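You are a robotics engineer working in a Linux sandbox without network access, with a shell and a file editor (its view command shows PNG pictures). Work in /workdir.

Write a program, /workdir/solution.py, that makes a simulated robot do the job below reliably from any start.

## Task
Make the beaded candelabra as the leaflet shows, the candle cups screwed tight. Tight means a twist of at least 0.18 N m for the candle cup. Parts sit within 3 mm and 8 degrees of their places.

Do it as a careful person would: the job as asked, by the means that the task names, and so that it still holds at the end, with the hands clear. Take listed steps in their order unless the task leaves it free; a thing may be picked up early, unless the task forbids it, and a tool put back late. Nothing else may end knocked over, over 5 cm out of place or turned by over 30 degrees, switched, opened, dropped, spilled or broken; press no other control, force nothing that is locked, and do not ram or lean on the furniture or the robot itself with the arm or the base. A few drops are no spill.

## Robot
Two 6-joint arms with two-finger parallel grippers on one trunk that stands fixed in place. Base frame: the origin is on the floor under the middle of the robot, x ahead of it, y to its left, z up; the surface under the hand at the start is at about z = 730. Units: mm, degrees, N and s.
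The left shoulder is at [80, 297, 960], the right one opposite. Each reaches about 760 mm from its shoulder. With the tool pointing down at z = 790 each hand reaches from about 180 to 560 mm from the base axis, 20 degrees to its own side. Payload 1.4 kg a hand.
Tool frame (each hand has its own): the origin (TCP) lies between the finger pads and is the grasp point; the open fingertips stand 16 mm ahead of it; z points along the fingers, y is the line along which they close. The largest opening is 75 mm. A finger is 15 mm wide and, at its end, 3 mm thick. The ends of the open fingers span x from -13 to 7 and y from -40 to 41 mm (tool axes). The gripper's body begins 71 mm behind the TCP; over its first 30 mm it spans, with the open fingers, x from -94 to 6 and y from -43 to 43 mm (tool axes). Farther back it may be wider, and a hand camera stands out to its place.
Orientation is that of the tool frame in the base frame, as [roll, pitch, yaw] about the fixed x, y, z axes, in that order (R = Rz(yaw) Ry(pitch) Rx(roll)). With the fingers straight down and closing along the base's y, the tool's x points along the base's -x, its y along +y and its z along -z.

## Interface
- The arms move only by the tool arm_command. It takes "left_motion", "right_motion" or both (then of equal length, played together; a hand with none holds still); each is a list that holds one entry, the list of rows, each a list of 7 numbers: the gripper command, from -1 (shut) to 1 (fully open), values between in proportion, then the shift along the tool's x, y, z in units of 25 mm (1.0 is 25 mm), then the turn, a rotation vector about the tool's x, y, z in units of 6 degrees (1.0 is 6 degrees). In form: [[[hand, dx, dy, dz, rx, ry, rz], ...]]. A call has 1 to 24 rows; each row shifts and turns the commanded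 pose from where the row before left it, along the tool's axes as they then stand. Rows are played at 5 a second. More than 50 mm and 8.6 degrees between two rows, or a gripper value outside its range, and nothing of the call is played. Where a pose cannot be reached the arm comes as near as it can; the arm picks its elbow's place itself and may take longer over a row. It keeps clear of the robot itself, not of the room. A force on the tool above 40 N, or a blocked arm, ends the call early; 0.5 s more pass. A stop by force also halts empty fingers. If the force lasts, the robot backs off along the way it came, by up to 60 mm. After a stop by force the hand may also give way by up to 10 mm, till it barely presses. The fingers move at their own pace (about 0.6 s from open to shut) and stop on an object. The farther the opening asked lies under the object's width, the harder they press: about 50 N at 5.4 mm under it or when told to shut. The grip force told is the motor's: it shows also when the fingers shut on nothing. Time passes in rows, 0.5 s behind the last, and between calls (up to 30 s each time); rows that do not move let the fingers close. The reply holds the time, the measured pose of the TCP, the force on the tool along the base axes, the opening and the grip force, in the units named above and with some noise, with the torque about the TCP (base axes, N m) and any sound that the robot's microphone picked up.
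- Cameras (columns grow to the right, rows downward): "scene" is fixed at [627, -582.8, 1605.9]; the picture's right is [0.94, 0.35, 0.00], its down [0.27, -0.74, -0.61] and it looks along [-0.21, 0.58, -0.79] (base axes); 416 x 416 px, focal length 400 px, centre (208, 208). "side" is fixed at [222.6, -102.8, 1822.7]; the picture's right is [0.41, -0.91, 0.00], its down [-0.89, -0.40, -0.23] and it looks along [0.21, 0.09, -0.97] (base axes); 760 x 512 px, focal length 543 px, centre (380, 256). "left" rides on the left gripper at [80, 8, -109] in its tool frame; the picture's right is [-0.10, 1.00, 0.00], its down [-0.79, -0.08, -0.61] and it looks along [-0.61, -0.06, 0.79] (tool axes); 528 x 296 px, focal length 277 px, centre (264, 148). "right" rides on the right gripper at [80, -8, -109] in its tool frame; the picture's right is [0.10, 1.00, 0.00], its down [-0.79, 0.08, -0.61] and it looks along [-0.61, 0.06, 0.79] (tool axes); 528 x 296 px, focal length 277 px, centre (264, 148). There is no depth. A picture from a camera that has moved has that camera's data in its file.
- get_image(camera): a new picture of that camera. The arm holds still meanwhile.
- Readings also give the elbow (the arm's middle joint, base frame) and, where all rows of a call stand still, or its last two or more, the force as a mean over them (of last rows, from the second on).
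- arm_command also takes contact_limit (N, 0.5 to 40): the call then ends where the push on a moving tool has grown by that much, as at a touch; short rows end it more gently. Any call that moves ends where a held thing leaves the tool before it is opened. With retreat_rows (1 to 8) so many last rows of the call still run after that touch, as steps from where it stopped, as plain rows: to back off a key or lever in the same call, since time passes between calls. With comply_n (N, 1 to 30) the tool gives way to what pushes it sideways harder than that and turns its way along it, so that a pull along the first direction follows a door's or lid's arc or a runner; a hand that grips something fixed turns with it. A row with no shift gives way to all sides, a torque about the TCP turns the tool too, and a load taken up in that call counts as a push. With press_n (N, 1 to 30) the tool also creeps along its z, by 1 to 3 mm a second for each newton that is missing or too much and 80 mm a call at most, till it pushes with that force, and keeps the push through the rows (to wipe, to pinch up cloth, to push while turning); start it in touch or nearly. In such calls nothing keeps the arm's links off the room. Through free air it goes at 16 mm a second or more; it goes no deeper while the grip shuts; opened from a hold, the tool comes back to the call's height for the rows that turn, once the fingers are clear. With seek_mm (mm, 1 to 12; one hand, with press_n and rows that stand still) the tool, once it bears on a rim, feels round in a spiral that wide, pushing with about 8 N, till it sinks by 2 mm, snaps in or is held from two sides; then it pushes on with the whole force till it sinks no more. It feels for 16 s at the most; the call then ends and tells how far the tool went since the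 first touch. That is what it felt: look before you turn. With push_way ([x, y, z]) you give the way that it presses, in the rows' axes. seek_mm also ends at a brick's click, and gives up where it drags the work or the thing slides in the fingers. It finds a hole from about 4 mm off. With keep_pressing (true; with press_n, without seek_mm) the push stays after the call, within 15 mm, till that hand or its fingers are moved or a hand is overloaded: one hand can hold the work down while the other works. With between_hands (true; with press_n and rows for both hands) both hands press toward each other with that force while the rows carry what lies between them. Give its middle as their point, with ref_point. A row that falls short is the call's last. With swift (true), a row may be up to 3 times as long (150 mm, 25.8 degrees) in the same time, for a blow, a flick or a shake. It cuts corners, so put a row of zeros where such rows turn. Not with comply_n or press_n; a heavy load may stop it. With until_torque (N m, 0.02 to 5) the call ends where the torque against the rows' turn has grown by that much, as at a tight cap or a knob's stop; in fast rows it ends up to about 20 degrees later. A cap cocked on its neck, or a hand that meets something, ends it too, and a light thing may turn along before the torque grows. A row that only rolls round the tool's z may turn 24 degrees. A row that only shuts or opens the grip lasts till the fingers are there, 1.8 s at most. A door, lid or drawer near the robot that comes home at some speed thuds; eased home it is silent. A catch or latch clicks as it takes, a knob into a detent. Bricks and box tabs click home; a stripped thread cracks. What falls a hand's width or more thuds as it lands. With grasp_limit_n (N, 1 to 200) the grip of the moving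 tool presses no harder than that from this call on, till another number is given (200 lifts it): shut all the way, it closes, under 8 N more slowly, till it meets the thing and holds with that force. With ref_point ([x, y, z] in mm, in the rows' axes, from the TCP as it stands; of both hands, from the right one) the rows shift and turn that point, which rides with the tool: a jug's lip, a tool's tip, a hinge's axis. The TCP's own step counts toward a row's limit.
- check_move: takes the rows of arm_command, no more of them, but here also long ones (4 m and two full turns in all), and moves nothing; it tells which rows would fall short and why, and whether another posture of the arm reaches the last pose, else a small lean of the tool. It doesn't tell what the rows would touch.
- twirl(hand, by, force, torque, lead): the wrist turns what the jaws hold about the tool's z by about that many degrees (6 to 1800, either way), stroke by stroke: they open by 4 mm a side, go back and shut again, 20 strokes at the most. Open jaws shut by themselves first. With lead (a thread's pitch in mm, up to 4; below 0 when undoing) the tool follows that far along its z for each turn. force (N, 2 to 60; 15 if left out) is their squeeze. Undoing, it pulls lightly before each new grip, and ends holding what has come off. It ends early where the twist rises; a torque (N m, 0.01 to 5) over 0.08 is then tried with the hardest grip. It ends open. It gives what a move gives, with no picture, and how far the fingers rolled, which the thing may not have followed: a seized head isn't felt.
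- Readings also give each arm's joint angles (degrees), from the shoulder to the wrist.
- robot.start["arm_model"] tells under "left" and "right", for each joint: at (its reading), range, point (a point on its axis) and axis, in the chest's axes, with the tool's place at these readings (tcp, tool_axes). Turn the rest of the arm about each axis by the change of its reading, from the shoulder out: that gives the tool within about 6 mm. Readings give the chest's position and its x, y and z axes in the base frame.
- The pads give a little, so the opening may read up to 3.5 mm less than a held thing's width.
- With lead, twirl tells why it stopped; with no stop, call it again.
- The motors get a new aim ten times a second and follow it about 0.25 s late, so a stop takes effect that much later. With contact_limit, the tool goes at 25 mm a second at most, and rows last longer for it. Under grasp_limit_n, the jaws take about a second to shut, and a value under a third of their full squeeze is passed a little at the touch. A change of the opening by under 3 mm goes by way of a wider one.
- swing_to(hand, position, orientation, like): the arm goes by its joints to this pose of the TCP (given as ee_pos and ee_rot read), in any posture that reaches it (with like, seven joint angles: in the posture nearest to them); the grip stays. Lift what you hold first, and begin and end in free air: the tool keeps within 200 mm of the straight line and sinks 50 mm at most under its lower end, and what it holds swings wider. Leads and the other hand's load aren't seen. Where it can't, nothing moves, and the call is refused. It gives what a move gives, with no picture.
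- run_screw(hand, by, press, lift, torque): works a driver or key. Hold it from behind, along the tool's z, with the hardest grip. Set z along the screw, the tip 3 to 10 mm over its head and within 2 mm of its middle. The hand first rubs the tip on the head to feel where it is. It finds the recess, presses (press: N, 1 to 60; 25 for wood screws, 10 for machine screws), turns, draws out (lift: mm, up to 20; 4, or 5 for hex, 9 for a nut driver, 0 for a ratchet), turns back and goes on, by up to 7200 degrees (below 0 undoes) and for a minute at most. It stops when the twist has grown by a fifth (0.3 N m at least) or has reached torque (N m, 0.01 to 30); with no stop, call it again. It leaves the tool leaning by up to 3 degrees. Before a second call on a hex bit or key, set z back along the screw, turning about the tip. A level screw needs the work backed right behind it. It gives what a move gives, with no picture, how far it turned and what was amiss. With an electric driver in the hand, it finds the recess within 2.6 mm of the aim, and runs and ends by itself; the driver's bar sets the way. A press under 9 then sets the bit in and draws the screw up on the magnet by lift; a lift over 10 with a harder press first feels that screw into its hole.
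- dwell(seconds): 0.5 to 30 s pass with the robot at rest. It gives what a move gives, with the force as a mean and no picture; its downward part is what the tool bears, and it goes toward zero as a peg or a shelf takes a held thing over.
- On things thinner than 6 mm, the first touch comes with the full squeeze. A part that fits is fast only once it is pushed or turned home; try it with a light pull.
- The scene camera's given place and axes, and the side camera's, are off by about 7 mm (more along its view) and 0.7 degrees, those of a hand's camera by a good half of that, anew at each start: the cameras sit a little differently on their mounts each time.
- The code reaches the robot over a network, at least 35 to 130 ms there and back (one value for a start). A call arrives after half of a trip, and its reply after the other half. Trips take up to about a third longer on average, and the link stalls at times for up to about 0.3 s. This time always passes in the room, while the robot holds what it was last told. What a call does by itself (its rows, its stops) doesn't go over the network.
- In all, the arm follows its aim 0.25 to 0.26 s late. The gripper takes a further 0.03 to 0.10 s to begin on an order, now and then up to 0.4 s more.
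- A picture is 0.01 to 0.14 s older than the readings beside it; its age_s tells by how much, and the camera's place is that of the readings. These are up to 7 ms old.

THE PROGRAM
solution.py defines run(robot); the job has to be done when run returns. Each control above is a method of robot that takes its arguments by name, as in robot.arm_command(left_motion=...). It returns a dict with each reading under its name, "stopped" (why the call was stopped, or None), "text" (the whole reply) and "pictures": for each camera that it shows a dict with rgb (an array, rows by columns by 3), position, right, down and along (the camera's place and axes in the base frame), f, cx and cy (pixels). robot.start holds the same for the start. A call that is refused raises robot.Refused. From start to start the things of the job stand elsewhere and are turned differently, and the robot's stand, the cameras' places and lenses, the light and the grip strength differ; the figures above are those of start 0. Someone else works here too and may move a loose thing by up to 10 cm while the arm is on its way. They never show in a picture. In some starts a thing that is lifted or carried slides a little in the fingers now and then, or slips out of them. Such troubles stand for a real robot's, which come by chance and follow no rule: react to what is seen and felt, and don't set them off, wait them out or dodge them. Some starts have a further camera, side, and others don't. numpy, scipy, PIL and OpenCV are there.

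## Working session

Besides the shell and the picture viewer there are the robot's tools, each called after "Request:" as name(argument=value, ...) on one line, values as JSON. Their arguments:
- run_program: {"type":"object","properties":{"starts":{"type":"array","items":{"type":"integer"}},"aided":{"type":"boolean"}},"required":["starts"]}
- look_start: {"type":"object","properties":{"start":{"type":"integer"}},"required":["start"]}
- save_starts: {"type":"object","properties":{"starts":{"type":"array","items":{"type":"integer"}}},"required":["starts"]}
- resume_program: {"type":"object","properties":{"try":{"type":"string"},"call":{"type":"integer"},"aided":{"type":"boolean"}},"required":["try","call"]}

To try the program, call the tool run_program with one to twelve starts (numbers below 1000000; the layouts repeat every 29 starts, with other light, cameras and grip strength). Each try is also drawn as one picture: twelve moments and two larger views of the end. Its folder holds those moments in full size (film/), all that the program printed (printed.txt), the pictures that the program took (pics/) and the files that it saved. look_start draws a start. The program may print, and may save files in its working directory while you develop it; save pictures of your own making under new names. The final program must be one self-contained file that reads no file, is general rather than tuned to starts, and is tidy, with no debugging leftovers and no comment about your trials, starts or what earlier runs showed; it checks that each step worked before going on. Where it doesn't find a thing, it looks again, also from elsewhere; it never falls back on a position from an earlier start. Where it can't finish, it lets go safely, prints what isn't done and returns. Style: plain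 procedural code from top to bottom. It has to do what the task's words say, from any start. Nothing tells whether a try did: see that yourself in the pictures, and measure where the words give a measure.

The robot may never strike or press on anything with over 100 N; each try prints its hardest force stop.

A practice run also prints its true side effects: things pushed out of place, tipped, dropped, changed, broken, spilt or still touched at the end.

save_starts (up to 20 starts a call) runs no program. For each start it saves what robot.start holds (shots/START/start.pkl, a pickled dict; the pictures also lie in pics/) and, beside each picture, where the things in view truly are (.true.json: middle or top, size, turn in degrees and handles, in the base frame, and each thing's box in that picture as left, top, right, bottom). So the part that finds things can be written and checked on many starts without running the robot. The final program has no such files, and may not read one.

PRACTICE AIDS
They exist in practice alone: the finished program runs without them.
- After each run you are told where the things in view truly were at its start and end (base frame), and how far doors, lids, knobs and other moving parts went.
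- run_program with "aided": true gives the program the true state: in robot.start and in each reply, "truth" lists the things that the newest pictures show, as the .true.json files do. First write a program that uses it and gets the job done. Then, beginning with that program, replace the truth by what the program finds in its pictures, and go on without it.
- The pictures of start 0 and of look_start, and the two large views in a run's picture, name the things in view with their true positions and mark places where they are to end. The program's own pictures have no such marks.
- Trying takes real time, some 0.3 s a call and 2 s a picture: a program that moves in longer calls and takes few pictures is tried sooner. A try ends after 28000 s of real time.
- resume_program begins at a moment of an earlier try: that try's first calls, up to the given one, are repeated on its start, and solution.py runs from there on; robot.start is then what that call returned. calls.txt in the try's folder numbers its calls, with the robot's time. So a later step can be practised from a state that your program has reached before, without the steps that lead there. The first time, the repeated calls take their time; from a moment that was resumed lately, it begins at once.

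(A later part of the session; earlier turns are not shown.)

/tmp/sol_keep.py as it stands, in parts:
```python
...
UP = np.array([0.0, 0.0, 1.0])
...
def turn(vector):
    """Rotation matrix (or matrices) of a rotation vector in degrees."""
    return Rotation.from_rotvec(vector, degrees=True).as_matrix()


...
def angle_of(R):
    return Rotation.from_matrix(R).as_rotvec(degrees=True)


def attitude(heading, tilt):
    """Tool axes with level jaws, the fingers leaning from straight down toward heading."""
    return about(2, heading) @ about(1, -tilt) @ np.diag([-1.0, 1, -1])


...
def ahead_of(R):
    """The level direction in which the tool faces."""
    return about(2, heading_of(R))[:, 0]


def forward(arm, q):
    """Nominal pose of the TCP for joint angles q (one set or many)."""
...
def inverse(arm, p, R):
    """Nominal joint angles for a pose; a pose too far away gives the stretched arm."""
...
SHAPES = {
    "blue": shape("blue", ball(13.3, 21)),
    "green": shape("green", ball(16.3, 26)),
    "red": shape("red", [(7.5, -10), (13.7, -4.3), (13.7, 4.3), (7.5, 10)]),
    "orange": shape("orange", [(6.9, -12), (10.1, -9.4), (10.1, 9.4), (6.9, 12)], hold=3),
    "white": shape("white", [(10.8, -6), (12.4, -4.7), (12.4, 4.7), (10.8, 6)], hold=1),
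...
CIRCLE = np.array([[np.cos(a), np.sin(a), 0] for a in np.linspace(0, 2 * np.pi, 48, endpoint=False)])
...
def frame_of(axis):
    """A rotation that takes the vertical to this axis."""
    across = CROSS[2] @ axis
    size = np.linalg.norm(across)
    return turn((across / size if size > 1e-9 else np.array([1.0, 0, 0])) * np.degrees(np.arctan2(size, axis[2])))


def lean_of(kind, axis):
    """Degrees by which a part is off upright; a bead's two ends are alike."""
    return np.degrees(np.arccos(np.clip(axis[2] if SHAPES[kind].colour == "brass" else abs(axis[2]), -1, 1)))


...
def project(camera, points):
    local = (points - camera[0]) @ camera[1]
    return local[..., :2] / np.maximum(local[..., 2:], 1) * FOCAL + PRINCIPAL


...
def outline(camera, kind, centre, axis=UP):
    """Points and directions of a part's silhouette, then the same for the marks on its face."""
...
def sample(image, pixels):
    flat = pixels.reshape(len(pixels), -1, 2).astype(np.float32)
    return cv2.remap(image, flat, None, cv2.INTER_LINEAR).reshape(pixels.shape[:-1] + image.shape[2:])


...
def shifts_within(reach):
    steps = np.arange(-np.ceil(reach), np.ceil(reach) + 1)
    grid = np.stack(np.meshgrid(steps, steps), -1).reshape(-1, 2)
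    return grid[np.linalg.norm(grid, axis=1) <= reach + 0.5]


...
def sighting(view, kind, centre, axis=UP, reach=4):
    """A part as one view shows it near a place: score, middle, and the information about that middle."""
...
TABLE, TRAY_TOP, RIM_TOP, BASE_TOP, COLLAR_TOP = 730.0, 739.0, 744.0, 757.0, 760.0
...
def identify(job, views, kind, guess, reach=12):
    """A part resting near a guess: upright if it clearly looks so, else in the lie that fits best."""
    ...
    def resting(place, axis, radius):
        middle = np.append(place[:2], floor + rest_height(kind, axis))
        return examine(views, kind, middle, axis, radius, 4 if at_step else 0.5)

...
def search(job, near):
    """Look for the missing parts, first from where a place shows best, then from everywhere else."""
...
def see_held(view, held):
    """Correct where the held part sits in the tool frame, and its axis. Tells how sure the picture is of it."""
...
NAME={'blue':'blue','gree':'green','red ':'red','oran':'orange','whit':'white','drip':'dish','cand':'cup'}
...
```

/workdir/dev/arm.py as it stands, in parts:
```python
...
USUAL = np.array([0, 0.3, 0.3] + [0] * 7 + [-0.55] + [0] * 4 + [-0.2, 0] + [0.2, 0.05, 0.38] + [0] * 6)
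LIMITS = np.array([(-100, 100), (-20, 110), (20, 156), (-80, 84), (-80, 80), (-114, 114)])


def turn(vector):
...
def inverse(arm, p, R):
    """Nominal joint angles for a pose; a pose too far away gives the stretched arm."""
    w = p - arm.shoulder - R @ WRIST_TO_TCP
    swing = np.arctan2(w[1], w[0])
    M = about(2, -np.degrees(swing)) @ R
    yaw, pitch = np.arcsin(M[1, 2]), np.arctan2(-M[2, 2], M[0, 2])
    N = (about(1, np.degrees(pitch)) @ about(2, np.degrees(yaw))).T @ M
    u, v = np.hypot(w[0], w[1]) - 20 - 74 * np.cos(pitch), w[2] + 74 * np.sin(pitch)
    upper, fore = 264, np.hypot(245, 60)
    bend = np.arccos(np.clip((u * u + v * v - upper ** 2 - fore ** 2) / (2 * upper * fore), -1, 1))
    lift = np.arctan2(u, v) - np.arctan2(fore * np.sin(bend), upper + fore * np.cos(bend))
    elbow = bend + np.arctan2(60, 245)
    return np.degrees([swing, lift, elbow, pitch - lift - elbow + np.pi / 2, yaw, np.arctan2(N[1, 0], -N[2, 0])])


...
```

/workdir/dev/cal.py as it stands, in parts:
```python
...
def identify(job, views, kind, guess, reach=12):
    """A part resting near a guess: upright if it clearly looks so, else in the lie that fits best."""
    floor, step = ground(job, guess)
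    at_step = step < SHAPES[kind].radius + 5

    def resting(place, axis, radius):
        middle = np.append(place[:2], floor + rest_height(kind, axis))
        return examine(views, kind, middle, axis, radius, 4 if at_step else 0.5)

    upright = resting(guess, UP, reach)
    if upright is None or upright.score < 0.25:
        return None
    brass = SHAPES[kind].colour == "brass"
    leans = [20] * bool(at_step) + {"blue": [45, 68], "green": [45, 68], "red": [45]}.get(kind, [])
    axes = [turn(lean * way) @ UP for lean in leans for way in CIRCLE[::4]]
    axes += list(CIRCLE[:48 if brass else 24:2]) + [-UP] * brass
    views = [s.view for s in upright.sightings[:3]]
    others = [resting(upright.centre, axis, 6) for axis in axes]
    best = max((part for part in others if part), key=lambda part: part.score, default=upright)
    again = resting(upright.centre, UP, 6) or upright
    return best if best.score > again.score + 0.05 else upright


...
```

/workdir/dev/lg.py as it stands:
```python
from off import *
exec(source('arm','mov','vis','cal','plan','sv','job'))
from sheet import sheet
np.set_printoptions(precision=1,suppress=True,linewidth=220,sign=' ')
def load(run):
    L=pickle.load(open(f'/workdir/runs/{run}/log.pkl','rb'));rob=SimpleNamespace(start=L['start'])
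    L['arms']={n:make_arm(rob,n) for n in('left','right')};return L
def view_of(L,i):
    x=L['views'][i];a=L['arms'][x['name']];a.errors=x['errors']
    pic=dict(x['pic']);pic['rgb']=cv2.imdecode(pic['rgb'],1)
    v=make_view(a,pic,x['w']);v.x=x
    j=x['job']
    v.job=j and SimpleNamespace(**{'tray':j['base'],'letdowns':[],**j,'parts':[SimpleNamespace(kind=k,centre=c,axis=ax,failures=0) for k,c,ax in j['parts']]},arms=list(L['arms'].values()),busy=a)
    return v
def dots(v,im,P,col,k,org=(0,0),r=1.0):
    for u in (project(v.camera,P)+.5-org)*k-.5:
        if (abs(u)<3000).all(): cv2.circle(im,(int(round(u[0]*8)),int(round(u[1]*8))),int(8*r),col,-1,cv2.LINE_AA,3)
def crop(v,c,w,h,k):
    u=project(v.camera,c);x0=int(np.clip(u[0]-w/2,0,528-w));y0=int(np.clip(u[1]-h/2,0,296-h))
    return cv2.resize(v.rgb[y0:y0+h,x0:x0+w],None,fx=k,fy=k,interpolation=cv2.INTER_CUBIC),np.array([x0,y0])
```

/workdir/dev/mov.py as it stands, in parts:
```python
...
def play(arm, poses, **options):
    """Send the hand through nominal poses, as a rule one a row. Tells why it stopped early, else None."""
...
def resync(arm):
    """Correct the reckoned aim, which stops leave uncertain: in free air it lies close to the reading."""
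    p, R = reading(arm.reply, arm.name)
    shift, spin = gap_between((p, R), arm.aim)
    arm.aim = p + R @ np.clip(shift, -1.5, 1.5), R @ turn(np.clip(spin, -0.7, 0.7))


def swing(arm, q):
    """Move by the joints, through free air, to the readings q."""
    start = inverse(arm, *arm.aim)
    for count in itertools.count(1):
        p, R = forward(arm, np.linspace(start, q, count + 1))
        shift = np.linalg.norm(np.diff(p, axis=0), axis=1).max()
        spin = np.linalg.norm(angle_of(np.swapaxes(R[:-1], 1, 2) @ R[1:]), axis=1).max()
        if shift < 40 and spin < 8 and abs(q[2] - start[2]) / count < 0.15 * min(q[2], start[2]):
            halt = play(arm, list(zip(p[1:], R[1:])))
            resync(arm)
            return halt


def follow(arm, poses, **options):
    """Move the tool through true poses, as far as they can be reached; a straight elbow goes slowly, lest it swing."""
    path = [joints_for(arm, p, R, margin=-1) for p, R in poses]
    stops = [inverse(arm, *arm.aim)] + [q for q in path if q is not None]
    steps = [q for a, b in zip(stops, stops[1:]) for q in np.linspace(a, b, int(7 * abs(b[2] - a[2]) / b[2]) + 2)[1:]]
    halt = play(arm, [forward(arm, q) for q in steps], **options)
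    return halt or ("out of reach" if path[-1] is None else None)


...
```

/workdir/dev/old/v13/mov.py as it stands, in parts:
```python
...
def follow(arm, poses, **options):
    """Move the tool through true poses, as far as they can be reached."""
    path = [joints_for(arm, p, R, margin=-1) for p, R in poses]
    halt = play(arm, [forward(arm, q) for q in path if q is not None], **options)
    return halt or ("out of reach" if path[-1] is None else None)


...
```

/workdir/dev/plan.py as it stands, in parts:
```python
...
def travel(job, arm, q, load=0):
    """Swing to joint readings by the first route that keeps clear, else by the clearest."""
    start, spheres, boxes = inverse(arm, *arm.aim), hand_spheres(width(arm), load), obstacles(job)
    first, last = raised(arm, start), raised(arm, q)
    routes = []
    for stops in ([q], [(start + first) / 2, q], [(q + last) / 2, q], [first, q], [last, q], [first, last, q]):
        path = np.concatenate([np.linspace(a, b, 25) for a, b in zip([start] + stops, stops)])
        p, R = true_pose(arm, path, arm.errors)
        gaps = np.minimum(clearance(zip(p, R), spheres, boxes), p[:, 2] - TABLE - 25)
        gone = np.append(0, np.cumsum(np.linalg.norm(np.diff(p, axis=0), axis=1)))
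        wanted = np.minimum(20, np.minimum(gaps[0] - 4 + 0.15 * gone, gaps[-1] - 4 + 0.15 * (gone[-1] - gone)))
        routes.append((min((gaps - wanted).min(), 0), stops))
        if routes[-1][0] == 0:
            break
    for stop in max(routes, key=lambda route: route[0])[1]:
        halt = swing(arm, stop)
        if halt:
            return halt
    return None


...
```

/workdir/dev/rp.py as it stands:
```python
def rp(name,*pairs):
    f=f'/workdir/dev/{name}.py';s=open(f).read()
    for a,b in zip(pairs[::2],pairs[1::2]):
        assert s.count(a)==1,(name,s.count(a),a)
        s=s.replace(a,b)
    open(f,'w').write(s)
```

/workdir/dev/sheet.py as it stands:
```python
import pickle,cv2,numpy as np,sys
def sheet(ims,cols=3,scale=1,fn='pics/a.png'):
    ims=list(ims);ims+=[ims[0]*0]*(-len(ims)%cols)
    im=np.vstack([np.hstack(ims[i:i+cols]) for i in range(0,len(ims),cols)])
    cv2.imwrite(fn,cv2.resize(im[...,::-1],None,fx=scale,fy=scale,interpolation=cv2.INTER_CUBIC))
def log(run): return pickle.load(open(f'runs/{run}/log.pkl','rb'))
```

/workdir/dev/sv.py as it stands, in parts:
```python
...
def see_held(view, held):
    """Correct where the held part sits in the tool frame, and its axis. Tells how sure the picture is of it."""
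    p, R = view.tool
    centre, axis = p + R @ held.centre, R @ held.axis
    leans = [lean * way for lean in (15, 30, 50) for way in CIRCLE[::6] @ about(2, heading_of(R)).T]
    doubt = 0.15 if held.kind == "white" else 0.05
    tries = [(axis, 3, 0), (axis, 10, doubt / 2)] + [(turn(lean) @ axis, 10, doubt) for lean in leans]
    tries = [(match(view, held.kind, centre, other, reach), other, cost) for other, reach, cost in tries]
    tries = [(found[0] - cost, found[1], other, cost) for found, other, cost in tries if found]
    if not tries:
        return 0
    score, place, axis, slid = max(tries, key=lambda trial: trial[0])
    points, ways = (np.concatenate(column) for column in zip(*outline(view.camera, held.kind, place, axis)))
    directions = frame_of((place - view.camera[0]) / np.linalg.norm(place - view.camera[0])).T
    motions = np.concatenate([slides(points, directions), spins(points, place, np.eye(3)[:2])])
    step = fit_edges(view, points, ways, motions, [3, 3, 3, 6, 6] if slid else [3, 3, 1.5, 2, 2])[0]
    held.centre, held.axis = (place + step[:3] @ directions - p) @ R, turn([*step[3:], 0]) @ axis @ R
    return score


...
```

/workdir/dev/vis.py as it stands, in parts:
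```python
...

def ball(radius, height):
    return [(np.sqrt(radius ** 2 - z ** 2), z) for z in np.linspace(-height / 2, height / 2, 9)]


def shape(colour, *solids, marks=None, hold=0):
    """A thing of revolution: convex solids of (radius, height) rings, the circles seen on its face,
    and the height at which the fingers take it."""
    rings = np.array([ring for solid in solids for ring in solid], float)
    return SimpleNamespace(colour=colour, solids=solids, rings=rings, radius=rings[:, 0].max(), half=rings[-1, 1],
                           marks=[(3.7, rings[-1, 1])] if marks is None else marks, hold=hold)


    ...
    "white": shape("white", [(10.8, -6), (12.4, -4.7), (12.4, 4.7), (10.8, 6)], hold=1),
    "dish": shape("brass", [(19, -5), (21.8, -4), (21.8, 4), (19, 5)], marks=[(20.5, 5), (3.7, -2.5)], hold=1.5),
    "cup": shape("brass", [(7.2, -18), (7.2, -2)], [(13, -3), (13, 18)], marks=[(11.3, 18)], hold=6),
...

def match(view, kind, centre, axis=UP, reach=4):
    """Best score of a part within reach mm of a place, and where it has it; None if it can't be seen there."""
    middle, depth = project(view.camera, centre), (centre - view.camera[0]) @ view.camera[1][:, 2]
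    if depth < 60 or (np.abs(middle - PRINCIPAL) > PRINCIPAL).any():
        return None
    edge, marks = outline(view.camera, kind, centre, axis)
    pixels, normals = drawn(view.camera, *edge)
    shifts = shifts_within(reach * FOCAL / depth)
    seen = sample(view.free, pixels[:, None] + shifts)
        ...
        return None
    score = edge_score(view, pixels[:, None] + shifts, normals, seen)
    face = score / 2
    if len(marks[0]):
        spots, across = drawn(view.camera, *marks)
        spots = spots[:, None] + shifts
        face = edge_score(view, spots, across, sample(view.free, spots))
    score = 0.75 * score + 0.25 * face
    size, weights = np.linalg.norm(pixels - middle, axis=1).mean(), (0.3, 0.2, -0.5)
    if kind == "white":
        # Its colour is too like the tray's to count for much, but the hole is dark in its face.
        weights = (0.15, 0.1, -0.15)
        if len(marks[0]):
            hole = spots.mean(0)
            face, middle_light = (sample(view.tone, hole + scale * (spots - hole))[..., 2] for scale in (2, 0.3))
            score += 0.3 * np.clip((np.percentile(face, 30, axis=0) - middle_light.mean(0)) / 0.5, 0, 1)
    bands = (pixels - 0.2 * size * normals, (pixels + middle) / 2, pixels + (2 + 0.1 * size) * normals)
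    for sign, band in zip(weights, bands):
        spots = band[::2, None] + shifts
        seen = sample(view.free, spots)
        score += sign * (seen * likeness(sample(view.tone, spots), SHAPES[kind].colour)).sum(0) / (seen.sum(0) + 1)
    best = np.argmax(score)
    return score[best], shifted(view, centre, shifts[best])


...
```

View /workdir/pics/a.png

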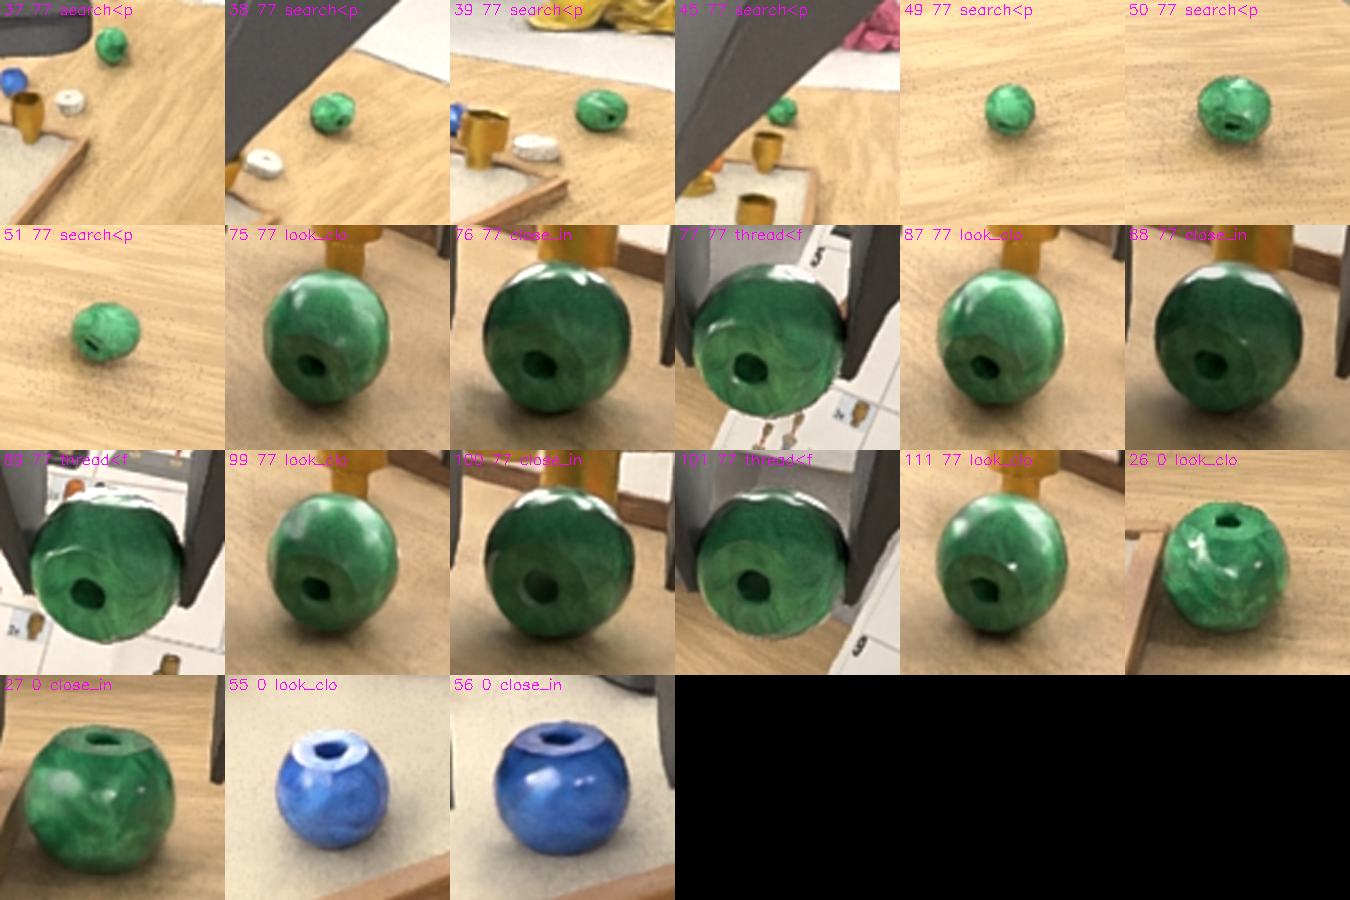

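```bash
cd /workdir/dev; python3 - <<'E'
from rp import rp
rp('mov' if 'def swing' in open('mov.py').read() else 'arm',
'''def swing(arm, q):
    """Move by the joints, through free air, to the readings q."""
    start = inverse(arm, *arm.aim)
    for count in itertools.count(1):
        p, R = forward(arm, np.linspace(start, q, count + 1))
        shift = np.linalg.norm(np.diff(p, axis=0), axis=1).max()
        spin = np.linalg.norm(angle_of(np.swapaxes(R[:-1], 1, 2) @ R[1:]), axis=1).max()
        if shift < 40 and spin < 8 and abs(q[2] - start[2]) / count < 0.15 * min(q[2], start[2]):
            halt = play(arm, list(zip(p[1:], R[1:])))
            resync(arm)
            return halt
''','''def paced(arm, first, last):
    """Nominal poses, one a row, on the way from one set of joint readings to another.
    A nearly straight elbow goes slowly, since the hand would swing out of its path."""
    shares = np.linspace(0, 1, 41)
    way = first + shares[:, None] * (last - first)
    p, R = forward(arm, way)
    rows = np.max([np.linalg.norm(np.diff(p, axis=0), axis=1) / 40,
                   np.linalg.norm(angle_of(np.swapaxes(R[:-1], 1, 2) @ R[1:]), axis=1) / 8.3,
                   np.abs(np.diff(480 / np.maximum(way[:, 2] - STRAIGHT_ELBOW, 5)))], axis=0)
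    rows = np.append(0, np.cumsum(rows + 1e-6))
    shares = np.interp(np.linspace(0, rows[-1], int(rows[-1]) + 2)[1:], rows, shares)
    return list(zip(*forward(arm, first + shares[:, None] * (last - first))))


def swing(arm, q):
    """Move by the joints, through free air, to the readings q."""
    halt = play(arm, paced(arm, inverse(arm, *arm.aim), q))
    resync(arm)
    return halt
''',
'''    """Move the tool through true poses, as far as they can be reached; a straight elbow goes slowly, lest it swing."""
''','''    """Move the tool through true poses, as far as they can be reached."""
''',
'''    steps = [q for a, b in zip(stops, stops[1:]) for q in np.linspace(a, b, int(7 * abs(b[2] - a[2]) / b[2]) + 2)[1:]]
    halt = play(arm, [forward(arm, q) for q in steps], **options)
''','''    halt = play(arm, [pose for a, b in zip(stops, stops[1:]) for pose in paced(arm, a, b)], **options)
''')
rp('arm','''(-80, 80), (-114, 114)])
''','''(-80, 80), (-114, 114)])
STRAIGHT_ELBOW = np.degrees(np.arctan2(60, 245))
''','''    elbow = bend + np.arctan2(60, 245)
''','''    elbow = bend + np.radians(STRAIGHT_ELBOW)
''')
rp('plan','wanted = np.minimum(20, np.minimum(gaps[0] - 4 + 0.15 * gone, gaps[-1] - 4 + 0.15 * (gone[-1] - gone)))',
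'wanted = np.minimum(30, np.minimum(gaps[0] - 4 + 0.15 * gone, gaps[-1] - 4 + 0.15 * (gone[-1] - gone)))',
'p[:, 2] - TABLE - 25)','p[:, 2] - TABLE - 15)')
rp('vis','''    size, weights = np.linalg.norm(pixels - middle, axis=1).mean(), (0.3, 0.2, -0.5)
    if kind == "white":
        # Its colour is too like the tray's to count for much, but the hole is dark in its face.
        weights = (0.15, 0.1, -0.15)
        if len(marks[0]):
            hole = spots.mean(0)
            face, middle_light = (sample(view.tone, hole + scale * (spots - hole))[..., 2] for scale in (2, 0.3))
            score += 0.3 * np.clip((np.percentile(face, 30, axis=0) - middle_light.mean(0)) / 0.5, 0, 1)
''','''    # White is too like the tray's colour to count for much, so there the dark hole counts the more.
    hole_weight, *weights = (0.3, 0.15, 0.1, -0.15) if kind == "white" else (0.15, 0.3, 0.2, -0.5)
    if SHAPES[kind].colour != "brass" and len(marks[0]):
        score += hole_weight * np.clip(darkness(view, spots) / 0.5, 0, 1)
    size = np.linalg.norm(pixels - middle, axis=1).mean()
''',
'''def match(view, kind, centre, axis=UP, reach=4):''','''def darkness(view, rims):
    """How much darker than the face round it a hole shows; rims is (point on the hole's rim, place, 2)."""
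    middle = rims.mean(0)
    face, hole = (sample(view.tone, middle + scale * (rims - middle))[..., 2] for scale in (1.8, 0.3))
    return (np.percentile(face, 30, axis=0) - hole.mean(0)) * sample(view.free, rims).min(0)


def hole_axis(view, kind, centre):
    """The axis of a bead at this place that puts its hole on the darkest spot."""
    toward = (view.camera[0] - centre) / np.linalg.norm(view.camera[0] - centre)
    frames = frame_of(toward) @ turn(np.pad(3 * shifts_within(25), ((0, 0), (0, 1))))
    rims = centre + np.einsum("nij,pj->pni", frames, HOLE_RADIUS * CIRCLE[::3] + SHAPES[kind].half * UP)
    return frames[darkness(view, project(view.camera, rims)).argmax(), :, 2]


def match(view, kind, centre, axis=UP, reach=4):''',
'''marks=[(3.7, rings[-1, 1])] if marks is None else marks, hold=hold)
''','''marks=[(HOLE_RADIUS, rings[-1, 1])] if marks is None else marks, hold=hold)
''','''def ball(radius''','''HOLE_RADIUS = 3.7


def ball(radius''','''marks=[(20.5, 5), (3.7, -2.5)], hold=1.5),''','''hold=1.5,
                  marks=[(20.5, 5), (HOLE_RADIUS, -2.5)]),''')
rp('cal','''    axes += list(CIRCLE[:48 if brass else 24:2]) + [-UP] * brass
    views = [s.view for s in upright.sightings[:3]]
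''','''    axes += list(CIRCLE[:48 if brass else 24:2])
    views = [s.view for s in upright.sightings[:3]]
    holes = [] if brass else [hole_axis(s.view, kind, s.centre) for s in upright.sightings[:3]]
    axes += [-UP] if brass else [axis for axis in holes if lean_of(kind, axis) > 17]
''')
rp('sv','''    tries = [(match(view, held.kind''','''    if SHAPES[held.kind].colour != "brass":
        hole = hole_axis(view, held.kind, centre)
        tries += [(hole, 10, doubt)] * int(abs(hole @ axis) < 0.95)
    tries = [(match(view, held.kind''')
E
cd ..; cat > dev/w27.py <<'E'
from lg import *
import glob
from multiprocessing import Pool
def one(run):
    L=load(run);o=[]
    for i,x in enumerate(L['views']):
        if not x['who'].startswith('look_closely') or not x['truth']: continue
        v=view_of(L,i);aim=v.tool[0]+15*ahead_of(v.tool[1])-55*UP
        T=[t for t in x['truth'] if NAME.get(t['name'][:4])];t=min(T,key=lambda t:np.linalg.norm(t['centre']-aim))
        k=NAME[t['name'][:4]]
        if np.linalg.norm(t['centre']-aim)>30 or SHAPES[k].colour=='brass': continue
        s=identify(v.job,[v],k,np.array(t['centre'])+[2,-1,0])
        h=s and hole_axis(v,k,s.centre)
        o.append((run,i,k,t['tilt'],s and round(lean_of(k,s.axis)),s and round(float(s.score),2),s and round(lean_of(k,h))))
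    return o
R=sum(Pool(2).map(one,[f.split('/')[1] for f in sorted(glob.glob('runs/015_start*/log.pkl'))]+['014_start44','014_start47']),[])
print(len(R))
for r in R:
    if r[3]>8 or r[4]!=0 or r[6]>12: print(*r)
for k in SHAPES:
    x=[r[5] for r in R if r[2]==k and r[5]]
    if x: print(k,np.round(np.percentile(x,[0,10,50,100])*100))
E
time python3 dev/w27.py
```

```text
191
015_start29 38 white 0 0 0.89 17
015_start29 42 white 0 0 1.01 19
015_start29 46 white 0 0 0.79 13
015_start30 38 white 0 0 0.96 16
015_start30 42 white 0 0 0.88 19
015_start30 46 white 0 0 1.03 16
015_start30 71 blue 22 20 1.2 25
015_start30 72 blue 22 20 1.24 27
015_start34 46 white 0 0 0.96 31
015_start34 50 orange 90 90 0.91 87
015_start34 63 orange 90 90 0.65 80
015_start35 38 white 0 0 0.89 17
015_start35 43 white 0 0 1.05 16
015_start35 47 white 0 0 1.0 16
015_start35 68 red 26 25 1.15 29
015_start35 69 red 26 29 1.07 29
015_start36 38 white 0 0 1.12 15
015_start36 42 white 0 0 0.98 15
015_start36 47 white 0 0 0.72 17
015_start38 44 white 0 0 0.9 16
015_start38 48 white 0 0 0.79 15
015_start38 52 white 0 0 1.08 15
015_start38 72 red 0 90 0.47 74
015_start43 38 white 0 0 0.83 18
015_start43 42 white 0 0 0.63 20
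015_start43 51 white 0 0 0.93 19
015_start43 52 white 0 0 0.92 15
015_start43 78 blue 0 0 1.2 14
015_start44 34 green 19 26 1.18 26
015_start44 35 green 19 20 1.2 25
015_start44 43 white 0 0 0.8 20
015_start44 47 white 0 0 1.08 19
015_start50 63 green 77 83 1.14 80
015_start50 75 green 77 82 1.1 79
015_start50 87 green 77 84 1.09 82
015_start50 99 green 77 83 1.07 78
015_start50 111 green 77 80 1.04 78
015_start50 123 green 77 32 0.95 34
015_start50 124 green 77 0 1.01 89
015_start50 125 green 77 33 0.89 37
015_start50 126 green 77 80 1.09 75
015_start50 127 green 77 34 1.04 35
015_start50 128 green 77 82 1.03 77
015_start50 129 green 77 76 1.05 76
015_start50 141 green 77 81 1.14 78
015_start50 153 green 77 85 1.13 85
015_start50 165 green 77 85 1.11 85
015_start50 178 green 103 87 1.11 86
015_start51 30 blue 0 0 1.24 14
015_start51 38 white 0 0 0.8 15
015_start51 42 white 0 0 1.02 17
015_start51 46 white 0 None None None
015_start51 50 white 0 0 0.64 14
015_start51 67 orange 0 0 1.16 19
015_start53 38 white 0 0 0.75 17
015_start53 42 white 0 0 0.95 19
015_start53 46 white 0 0 0.77 17
014_start44 29 blue 0 0 1.23 13
014_start44 32 green 19 20 1.02 15
014_start44 33 green 19 22 1.07 22
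014_start44 39 white 0 0 0.82 19
014_start44 42 white 0 0 1.08 18
014_start47 35 white 0 0 0.86 18
014_start47 38 white 0 0 1.11 16
014_start47 42 white 0 0 0.9 18
014_start47 45 orange 90 90 0.94 61
014_start47 56 orange 90 90 1.18 83
014_start47 59 orange 180 0 1.05 4
blue [ 112.  117.  122.  127.]
green [  89.  102.  110.  122.]
red [  47.  107.  112.  123.]
orange [  65.   97.  109.  124.]
white [  63.   75.   90.  112.]
real	0m23.829s
user	0m40.928s
sys	0m0.645s
```

```bash
cd /workdir; cat > dev/w26.py <<'E'
from lg import *
ims=[]
def add(run,i):
    L=load(run);v=view_of(L,i);aim=v.tool[0]+15*ahead_of(v.tool[1])-55*UP
    T=[t for t in v.x['truth'] if NAME.get(t['name'][:4])];t=min(T,key=lambda t:np.linalg.norm(t['centre']-aim));k=NAME[t['name'][:4]]
    c=np.array(t['centre']);s=identify(v.job,[v],k,c+[2,-1,0])
    im,org=crop(v,c,90,90,3)
    if s:
        for (P,W),col in zip(outline(v.camera,k,s.centre,s.axis),((255,0,255),(0,255,255))): dots(v,im,P,col,3,org)
    im=im[::-1,::-1].copy();cv2.putText(im,f"{i} {t['tilt']} {k}",(3,14),0,.5,(255,0,255),1);ims.append(im)
for i in (123,124,125,126,127): add('015_start50',i)
add('015_start38',72);add('015_start51',46);add('015_start34',63)
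sheet(ims,4,1)
E
python3 dev/w26.py
```

```text
(no output)
```

View /workdir/pics/a.png

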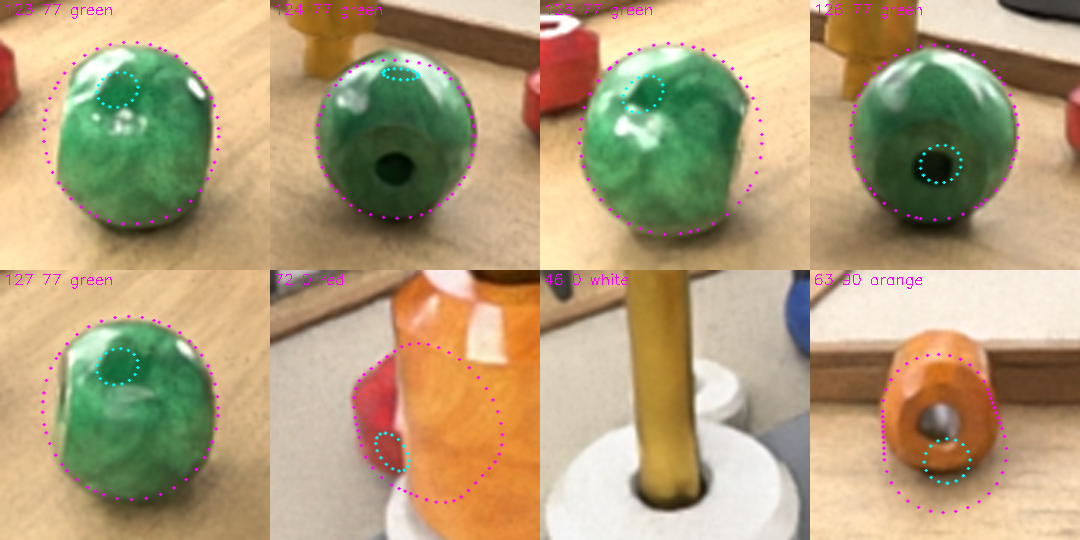

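```bash
cd /workdir; cat > dev/w28.py <<'E'
from lg import *
import glob
from multiprocessing import Pool
def dk(view,rims,pc,sc,inner,hp):
    middle = rims.mean(0)
    face, hole = (sample(view.tone, middle + scale * (rims - middle))[..., 2] for scale in (sc, inner))
    return (np.percentile(face, pc, axis=0) - np.percentile(hole,hp,axis=0)) * sample(view.free, rims).min(0)
OPT=[(30,1.8,.3,50),(10,1.8,.3,50),(0,1.8,.3,50),(10,1.5,.3,50),(10,1.5,.5,50),(10,1.5,.5,80),(20,1.5,.6,80),(10,1.8,.5,80)]
def one(run):
    L=load(run);o=[]
    for i,x in enumerate(L['views']):
        if not x['who'].startswith('look_closely') or not x['truth']: continue
        v=view_of(L,i);aim=v.tool[0]+15*ahead_of(v.tool[1])-55*UP
        T=[t for t in x['truth'] if NAME.get(t['name'][:4])];t=min(T,key=lambda t:np.linalg.norm(t['centre']-aim))
        k=NAME[t['name'][:4]]
        if np.linalg.norm(t['centre']-aim)>30 or SHAPES[k].colour=='brass' or t['tilt']>3: continue
        s=sighting(v,k,np.array(t['centre']),reach=8)
        if not s or s.score<.6: continue
        centre=s.centre;toward = (v.camera[0] - centre) / np.linalg.norm(v.camera[0] - centre)
        frames = frame_of(toward) @ turn(np.pad(3 * shifts_within(25), ((0, 0), (0, 1))))
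        rims = project(v.camera,centre + np.einsum("nij,pj->pni", frames, HOLE_RADIUS * CIRCLE[::3] + SHAPES[k].half * UP))
        lean=np.degrees(np.arccos(frames[:,2,2]));lim=30 if k=='white' else 22
        o.append((k,[(d[lean<lim/2].max(),d[lean>lim].max()) for d in (dk(v,rims,*op) for op in OPT)]))
    return o
R=sum(Pool(2).map(one,[f.split('/')[1] for f in sorted(glob.glob('runs/015_start*/log.pkl'))]),[])
for k in ('blue','green','red','orange','white'):
    x=np.array([r[1] for r in R if r[0]==k]);print(k,len(x))
    for j,op in enumerate(OPT): print('  ',op,np.round(np.percentile(x[:,j,0],[0,10,50])*100),np.round(np.percentile(x[:,j,1],[50,90,100])*100))
E
python3 dev/w28.py
```

```text
blue 48
   (30, 1.8, 0.3, 50) [  66.   98.  128.] [ 36.  51.  96.]
   (10, 1.8, 0.3, 50) [  61.   88.  123.] [  8.  16.  41.]
   (0, 1.8, 0.3, 50) [  58.   83.  118.] [  4.   9.  14.]
   (10, 1.5, 0.3, 50) [  64.   95.  122.] [  7.  12.  23.]
   (10, 1.5, 0.5, 50) [  52.   82.  113.] [  5.   9.  17.]
   (10, 1.5, 0.5, 80) [ 38.  68.  95.] [  3.   6.  14.]
   (20, 1.5, 0.6, 80) [ 34.  61.  85.] [  5.  14.  33.]
   (10, 1.8, 0.5, 80) [ 34.  65.  91.] [  3.   9.  14.]
green 11
   (30, 1.8, 0.3, 50) [ 119.  119.  150.] [ 28.  42.  43.]
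   (10, 1.8, 0.3, 50) [ 102.  117.  141.] [ 12.  18.  20.]
   (0, 1.8, 0.3, 50) [ 100.  110.  138.] [  7.  16.  16.]
   (10, 1.5, 0.3, 50) [ 101.  113.  135.] [ 12.  20.  28.]
   (10, 1.5, 0.5, 50) [  81.   99.  111.] [ 10.  15.  23.]
   (10, 1.5, 0.5, 80) [ 65.  88.  95.] [  6.  10.  11.]
   (20, 1.5, 0.6, 80) [ 54.  73.  83.] [  8.   9.  12.]
   (10, 1.8, 0.5, 80) [ 64.  90.  96.] [ 5.  8.  9.]
red 20
   (30, 1.8, 0.3, 50) [  91.  103.  130.] [ 42.  63.  80.]
   (10, 1.8, 0.3, 50) [  85.   87.  124.] [ 18.  28.  31.]
   (0, 1.8, 0.3, 50) [  79.   81.  116.] [  9.  22.  27.]
   (10, 1.5, 0.3, 50) [  86.   95.  121.] [ 12.  23.  31.]
   (10, 1.5, 0.5, 50) [  59.   82.  101.] [ 11.  21.  27.]
   (10, 1.5, 0.5, 80) [ 45.  64.  85.] [  7.  16.  24.]
   (20, 1.5, 0.6, 80) [ 30.  55.  73.] [ 13.  24.  27.]
   (10, 1.8, 0.5, 80) [ 44.  62.  85.] [  6.  15.  23.]
orange 30
   (30, 1.8, 0.3, 50) [  62.   91.  117.] [ 39.  55.  56.]
   (10, 1.8, 0.3, 50) [  54.   84.  108.] [ 18.  27.  39.]
   (0, 1.8, 0.3, 50) [  51.   78.  106.] [  6.  11.  14.]
   (10, 1.5, 0.3, 50) [  53.   84.  113.] [ 16.  20.  29.]
   (10, 1.5, 0.5, 50) [ 44.  73.  95.] [  9.  13.  17.]
   (10, 1.5, 0.5, 80) [ 33.  57.  80.] [  2.   7.  12.]
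   (20, 1.5, 0.6, 80) [ 27.  50.  65.] [  8.  14.  19.]
   (10, 1.8, 0.5, 80) [ 31.  55.  73.] [  5.  10.  12.]
white 34
   (30, 1.8, 0.3, 50) [ 20.  41.  58.] [ 32.  51.  72.]
   (10, 1.8, 0.3, 50) [ 17.  37.  56.] [ 22.  37.  51.]
   (0, 1.8, 0.3, 50) [  2.  35.  56.] [ 17.  26.  48.]
   (10, 1.5, 0.3, 50) [  8.  38.  56.] [ 20.  29.  45.]
   (10, 1.5, 0.5, 50) [  7.  29.  47.] [ 13.  21.  34.]
   (10, 1.5, 0.5, 80) [  1.  21.  39.] [-2. -0.  8.]
   (20, 1.5, 0.6, 80) [  2.  19.  31.] [  2.  10.  16.]
   (10, 1.8, 0.5, 80) [  2.  22.  39.] [-2. -0. 14.]
```

```bash
cd /workdir/dev; python3 - <<'E'
from rp import rp
rp('vis','''def darkness(view, rims):
    """How much darker than the face round it a hole shows; rims is (point on the hole's rim, place, 2)."""
    middle = rims.mean(0)
    face, hole = (sample(view.tone, middle + scale * (rims - middle))[..., 2] for scale in (1.8, 0.3))
    return (np.percentile(face, 30, axis=0) - hole.mean(0)) * sample(view.free, rims).min(0)
''','''def darkness(view, kind, rims):
    """How much darker than the face round it a bead's hole shows; rims is (point on the hole's rim, place, 2)."""
    middle, (scale, share) = rims.mean(0), (2, 30) if kind == "white" else (1.8, 0)
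    face, hole = (sample(view.tone, middle + size * (rims - middle))[..., 2] for size in (scale, 0.3))
    return (np.percentile(face, share, axis=0) - hole.mean(0)) * sample(view.free, rims).min(0)
''','darkness(view, project(view.camera, rims))','darkness(view, kind, project(view.camera, rims))',
'darkness(view, spots)','darkness(view, kind, spots)',
'''CIRCLE = np''','''ROUND = ("blue", "green", "red")
CIRCLE = np''')
rp('cal','''    leans = [20] * bool(at_step) + {"blue": [45, 68], "green": [45, 68], "red": [45]}.get(kind, [])
''','''    leans = [20] * bool(at_step) + [45, 68] * (kind in ROUND)
''','''    axes += list(CIRCLE[:48 if brass else 24:2])
    views = [s.view for s in upright.sightings[:3]]
    holes = [] if brass else [hole_axis(s.view, kind, s.centre) for s in upright.sightings[:3]]
    axes += [-UP] if brass else [axis for axis in holes if lean_of(kind, axis) > 17]
    others = [resting(upright.centre, axis, 6) for axis in axes]
    best = max((part for part in others if part), key=lambda part: part.score, default=upright)
    again = resting(upright.centre, UP, 6) or upright
    return best if best.score > again.score + 0.05 else upright
''','''    axes += list(CIRCLE[:48 if brass else 24:2]) + [-UP] * brass
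    views = [s.view for s in upright.sightings[:3]]
    if kind in ROUND:
        axes += [hole_axis(s.view, kind, s.centre) for s in upright.sightings[:3]]
    best = best_of(upright.centre, axes)
    for step in (8, 4) * (kind in ROUND):
        best = best_of(best.centre, turn(step * np.vstack([np.zeros(3), np.eye(3), -np.eye(3)])) @ best.axis)
    return best if best.score > best_of(upright.centre, [UP]).score + 0.05 and lean_of(kind, best.axis) > 13 else upright
''','''    upright = resting(guess, UP, reach)
''','''    def best_of(place, axes):
        parts = [resting(place, axis, 6) for axis in axes]
        return max((part for part in parts if part), key=lambda part: part.score, default=upright)

    upright = resting(guess, UP, reach)
''')
rp('sv','''    if SHAPES[held.kind].colour != "brass":
        hole''','''    if held.kind in ROUND:
        hole''')
E
cd ..; sed -i 's/if r\[3\]>8 or r\[4\]!=0 or r\[6\]>12/if r[3]>8 or r[4]!=0/' dev/w27.py; time python3 dev/w27.py
```

```text
191
015_start30 71 blue 22 24 1.21 25
015_start30 72 blue 22 24 1.25 27
015_start34 50 orange 90 90 0.91 84
015_start34 63 orange 90 90 0.73 39
015_start35 68 red 26 28 1.16 26
015_start35 69 red 26 32 1.13 26
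015_start38 72 red 0 81 0.42 88
015_start44 34 green 19 23 1.19 26
015_start44 35 green 19 22 1.22 25
015_start50 63 green 77 78 1.17 80
015_start50 75 green 77 82 1.12 79
015_start50 87 green 77 77 1.11 80
015_start50 99 green 77 83 1.08 78
015_start50 111 green 77 80 1.08 75
015_start50 123 green 77 83 0.95 35
015_start50 124 green 77 79 1.12 82
015_start50 125 green 77 72 0.9 78
015_start50 126 green 77 78 1.14 75
015_start50 127 green 77 32 0.98 36
015_start50 128 green 77 78 1.08 77
015_start50 129 green 77 80 1.07 73
015_start50 141 green 77 80 1.14 81
015_start50 153 green 77 79 1.15 85
015_start50 165 green 77 80 1.17 85
015_start50 178 green 103 82 1.18 86
015_start51 46 white 0 None None None
014_start44 32 green 19 20 1.0 17
014_start44 33 green 19 20 1.07 22
014_start47 45 orange 90 90 0.89 86
014_start47 56 orange 90 90 1.18 83
014_start47 59 orange 180 0 1.05 4
blue [ 112.  117.  122.  127.]
green [  90.  101.  113.  122.]
red [  42.  107.  113.  123.]
orange [  73.   97.  109.  124.]
white [  63.   75.   90.  112.]
real	0m28.743s
user	0m50.758s
sys	0m0.573s
```

```bash
cd /workdir; cat > dev/w29.py <<'E'
from lg import *
import glob,re
from multiprocessing import Pool
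def one(run):
    L=load(run);o=[];kind=None;c=None
    for l in open(f'runs/{run}/out.txt'):
        m=re.search(r'PLAN (\w+) \(.*?\) (left|right) .* t(-?\d+) lift',l)
        if m: kind=m[1];tilt=int(m[3])
        m=re.search(r' take \[(.*)\] w',l)
        if m: c=np.array(m[1].split(),float)
        m=re.search(r'held v(\d+) ([\d.]+) \[(.*?)\] lean \[(.*?)\].*?(tilt (\d+))?$',l)
        if m and c is not None and kind in ROUND+('orange',):
            v=view_of(L,int(m[1]));h=SimpleNamespace(kind=kind,centre=c,axis=UP@attitude(0,tilt),tilt=tilt);s=see_held(v,h);c=None
            o.append((run,m[1],kind,m[6] and int(m[6]),round(lean_of(kind,v.tool[1]@h.axis)),round(float(s),2),m[2],h.centre-np.array(m[3].split(),float)))
    return o
R=sum(Pool(2).map(one,[f.split('/')[1] for f in sorted(glob.glob('runs/015_start*/log.pkl'))]),[])
print(len(R),np.percentile([np.linalg.norm(r[-1]) for r in R],[50,90,99])*10)
for r in R:
    if r[4]>5 or (r[3] or 0)>5 or np.linalg.norm(r[-1])>1: print(*r)
E
python3 dev/w29.py
```

```text
122 [  0.6   1.8  24.9]
015_start30 74 blue 22 24 1.19 1.10 [-0. -0. -0.]
015_start34 65 orange 90 47 0.56 0.97 [-1.4 -2.2 -0.2]
015_start35 71 red 25 24 0.93 0.86 [ 0.5 -0.1 -0.9]
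015_start44 37 green 19 20 1.18 1.09 [ 0.6  0.1 -0.9]
015_start50 65 green 77 81 1.09 1.02 [-0.2 -0.2  0.2]
015_start50 77 green 77 80 1.09 0.93 [ 0.3  0.1 -0.7]
015_start50 89 green 77 81 1.09 1.03 [ 0.7  0.3 -1.5]
015_start50 101 green 77 87 0.99 0.93 [-1.2  0.   1.7]
015_start50 113 green 77 1 1.01 1.02 [ 0.   0.  -0.1]
015_start50 131 green 78 1 0.98 0.98 [-0.1  0.   0. ]
015_start50 143 green 77 80 1.05 1.01 [-1.5  0.3  2.3]
015_start50 155 green 77 79 1.06 0.99 [-0.2 -0.3 -0.8]
015_start50 167 green 77 1 1.04 1.04 [ 0.  0. -0.]
015_start51 28 blue 13 13 0.93 0.91 [ 0.9  0.  -1.8]
```

```bash
cd /workdir; grep -n "SEARCHED\|base v\|FIT" runs/015_start55/out.txt | cut -c1-170 | head -30; cat > dev/w30.py <<'E'
from lg import *
L=load('015_start55')
print([(i,x['who'][:6],x['name'][0]) for i,x in enumerate(L['views'])][26:])
print([t for t in L['views'][-1]['truth'] if not NAME.get(t['name'][:4])])
E
python3 dev/w30.py
```

```text
18:  99.8 #85  base v32 0.16 [ 581.6  146.     0.2] [ 0.  0.  0.]
29: 124.0 #105  base v37 0.07 [ 581.6  146.     0.2] [ 0.  0.  0.]
41: 143.2 #122  base v42 0.18 [ 581.6  146.     0.2] [ 0.  0.  0.]
53: 162.7 #139  base v47 0.10 [ 581.6  146.     0.2] [ 0.  0.  0.]
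65: 181.7 #156  base v52 0.19 [ 581.6  146.     0.2] [ 0.  0.  0.]
77: 201.5 #173  base v57 0.09 [ 581.6  146.     0.2] [ 0.  0.  0.]
89: 221.6 #191  base v62 0.19 [ 581.6  146.     0.2] [ 0.  0.  0.]
101: 240.8 #208  base v67 0.07 [ 581.6  146.     0.2] [ 0.  0.  0.]
112: 260.4 #225  base v72 -0.01 [ 581.6  146.     0.2] [ 0.  0.  0.]
124: 279.9 #242  base v77 0.15 [ 581.6  146.     0.2] [ 0.  0.  0.]
136: 300.3 #259  base v82 -0.00 [ 581.6  146.     0.2] [ 0.  0.  0.]
148: 323.0 #278  base v87 0.15 [ 581.6  146.     0.2] [ 0.  0.  0.]
160: 343.3 #295  base v92 0.08 [ 581.6  146.     0.2] [ 0.  0.  0.]
172: 364.0 #313  base v97 0.17 [ 581.6  146.     0.2] [ 0.  0.  0.]
184: 384.1 #330  base v102 0.05 [ 581.6  146.     0.2] [ 0.  0.  0.]
195: 405.4 #349  base v107 0.18 [ 581.6  146.     0.2] [ 0.  0.  0.]
201: 414.9 #356 == FIT blue 1 False cpu 37
[(26, 'look_c', 'l'), (27, 'close_', 'l'), (28, 'put_do', 'l'), (29, 'put_do', 'l'), (30, 'look_c', 'l'), (31, 'close_', 'l'), (32, 'thread', 'l'), (33, 'put_do', 'l'), (34, 'put_do', 'l'), (35, 'look_c', 'l'), (36, 'close_', 'l'), (37, 'thread', 'l'), (38, 'put_do', 'l'), (39, 'put_do', 'l'), (40, 'look_c', 'l'), (41, 'close_', 'l'), (42, 'thread', 'l'), (43, 'put_do', 'l'), (44, 'put_do', 'l'), (45, 'look_c', 'l'), (46, 'close_', 'l'), (47, 'thread', 'l'), (48, 'put_do', 'l'), (49, 'put_do', 'l'), (50, 'look_c', 'l'), (51, 'close_', 'l'), (52, 'thread', 'l'), (53, 'put_do', 'l'), (54, 'put_do', 'l'), (55, 'look_c', 'l'), (56, 'close_', 'l'), (57, 'thread', 'l'), (58, 'put_do', 'l'), (59, 'put_do', 'l'), (60, 'look_c', 'l'), (61, 'close_', 'l'), (62, 'thread', 'l'), (63, 'put_do', 'l'), (64, 'put_do', 'l'), (65, 'look_c', 'l'), (66, 'close_', 'l'), (67, 'thread', 'l'), (68, 'put_do', 'l'), (69, 'put_do', 'l'), (70, 'look_c', 'l'),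 (71, 'close_', 'l'), (72, 'thread', 'l'), (73, 'put_do', 'l'), (74, 'put_do', 'l'), (75, 'look_c', 'l'), (76, 'close_', 'l'), (77, 'thread', 'l'), (78, 'put_do', 'l'), (79, 'put_do', 'l'), (80, 'look_c', 'l'), (81, 'close_', 'l'), (82, 'thread', 'l'), (83, 'put_do', 'l'), (84, 'put_do', 'l'), (85, 'look_c', 'l'), (86, 'close_', 'l'), (87, 'thread', 'l'), (88, 'put_do', 'l'), (89, 'put_do', 'l'), (90, 'look_c', 'l'), (91, 'close_', 'l'), (92, 'thread', 'l'), (93, 'put_do', 'l'), (94, 'put_do', 'l'), (95, 'look_c', 'l'), (96, 'close_', 'l'), (97, 'thread', 'l'), (98, 'put_do', 'l'), (99, 'put_do', 'l'), (100, 'look_c', 'l'), (101, 'close_', 'l'), (102, 'thread', 'l'), (103, 'put_do', 'l'), (104, 'put_do', 'l'), (105, 'look_c', 'l'), (106, 'close_', 'l'), (107, 'thread', 'l'), (108, 'put_do', 'l'), (109, 'put_do', 'l')]
[]
```

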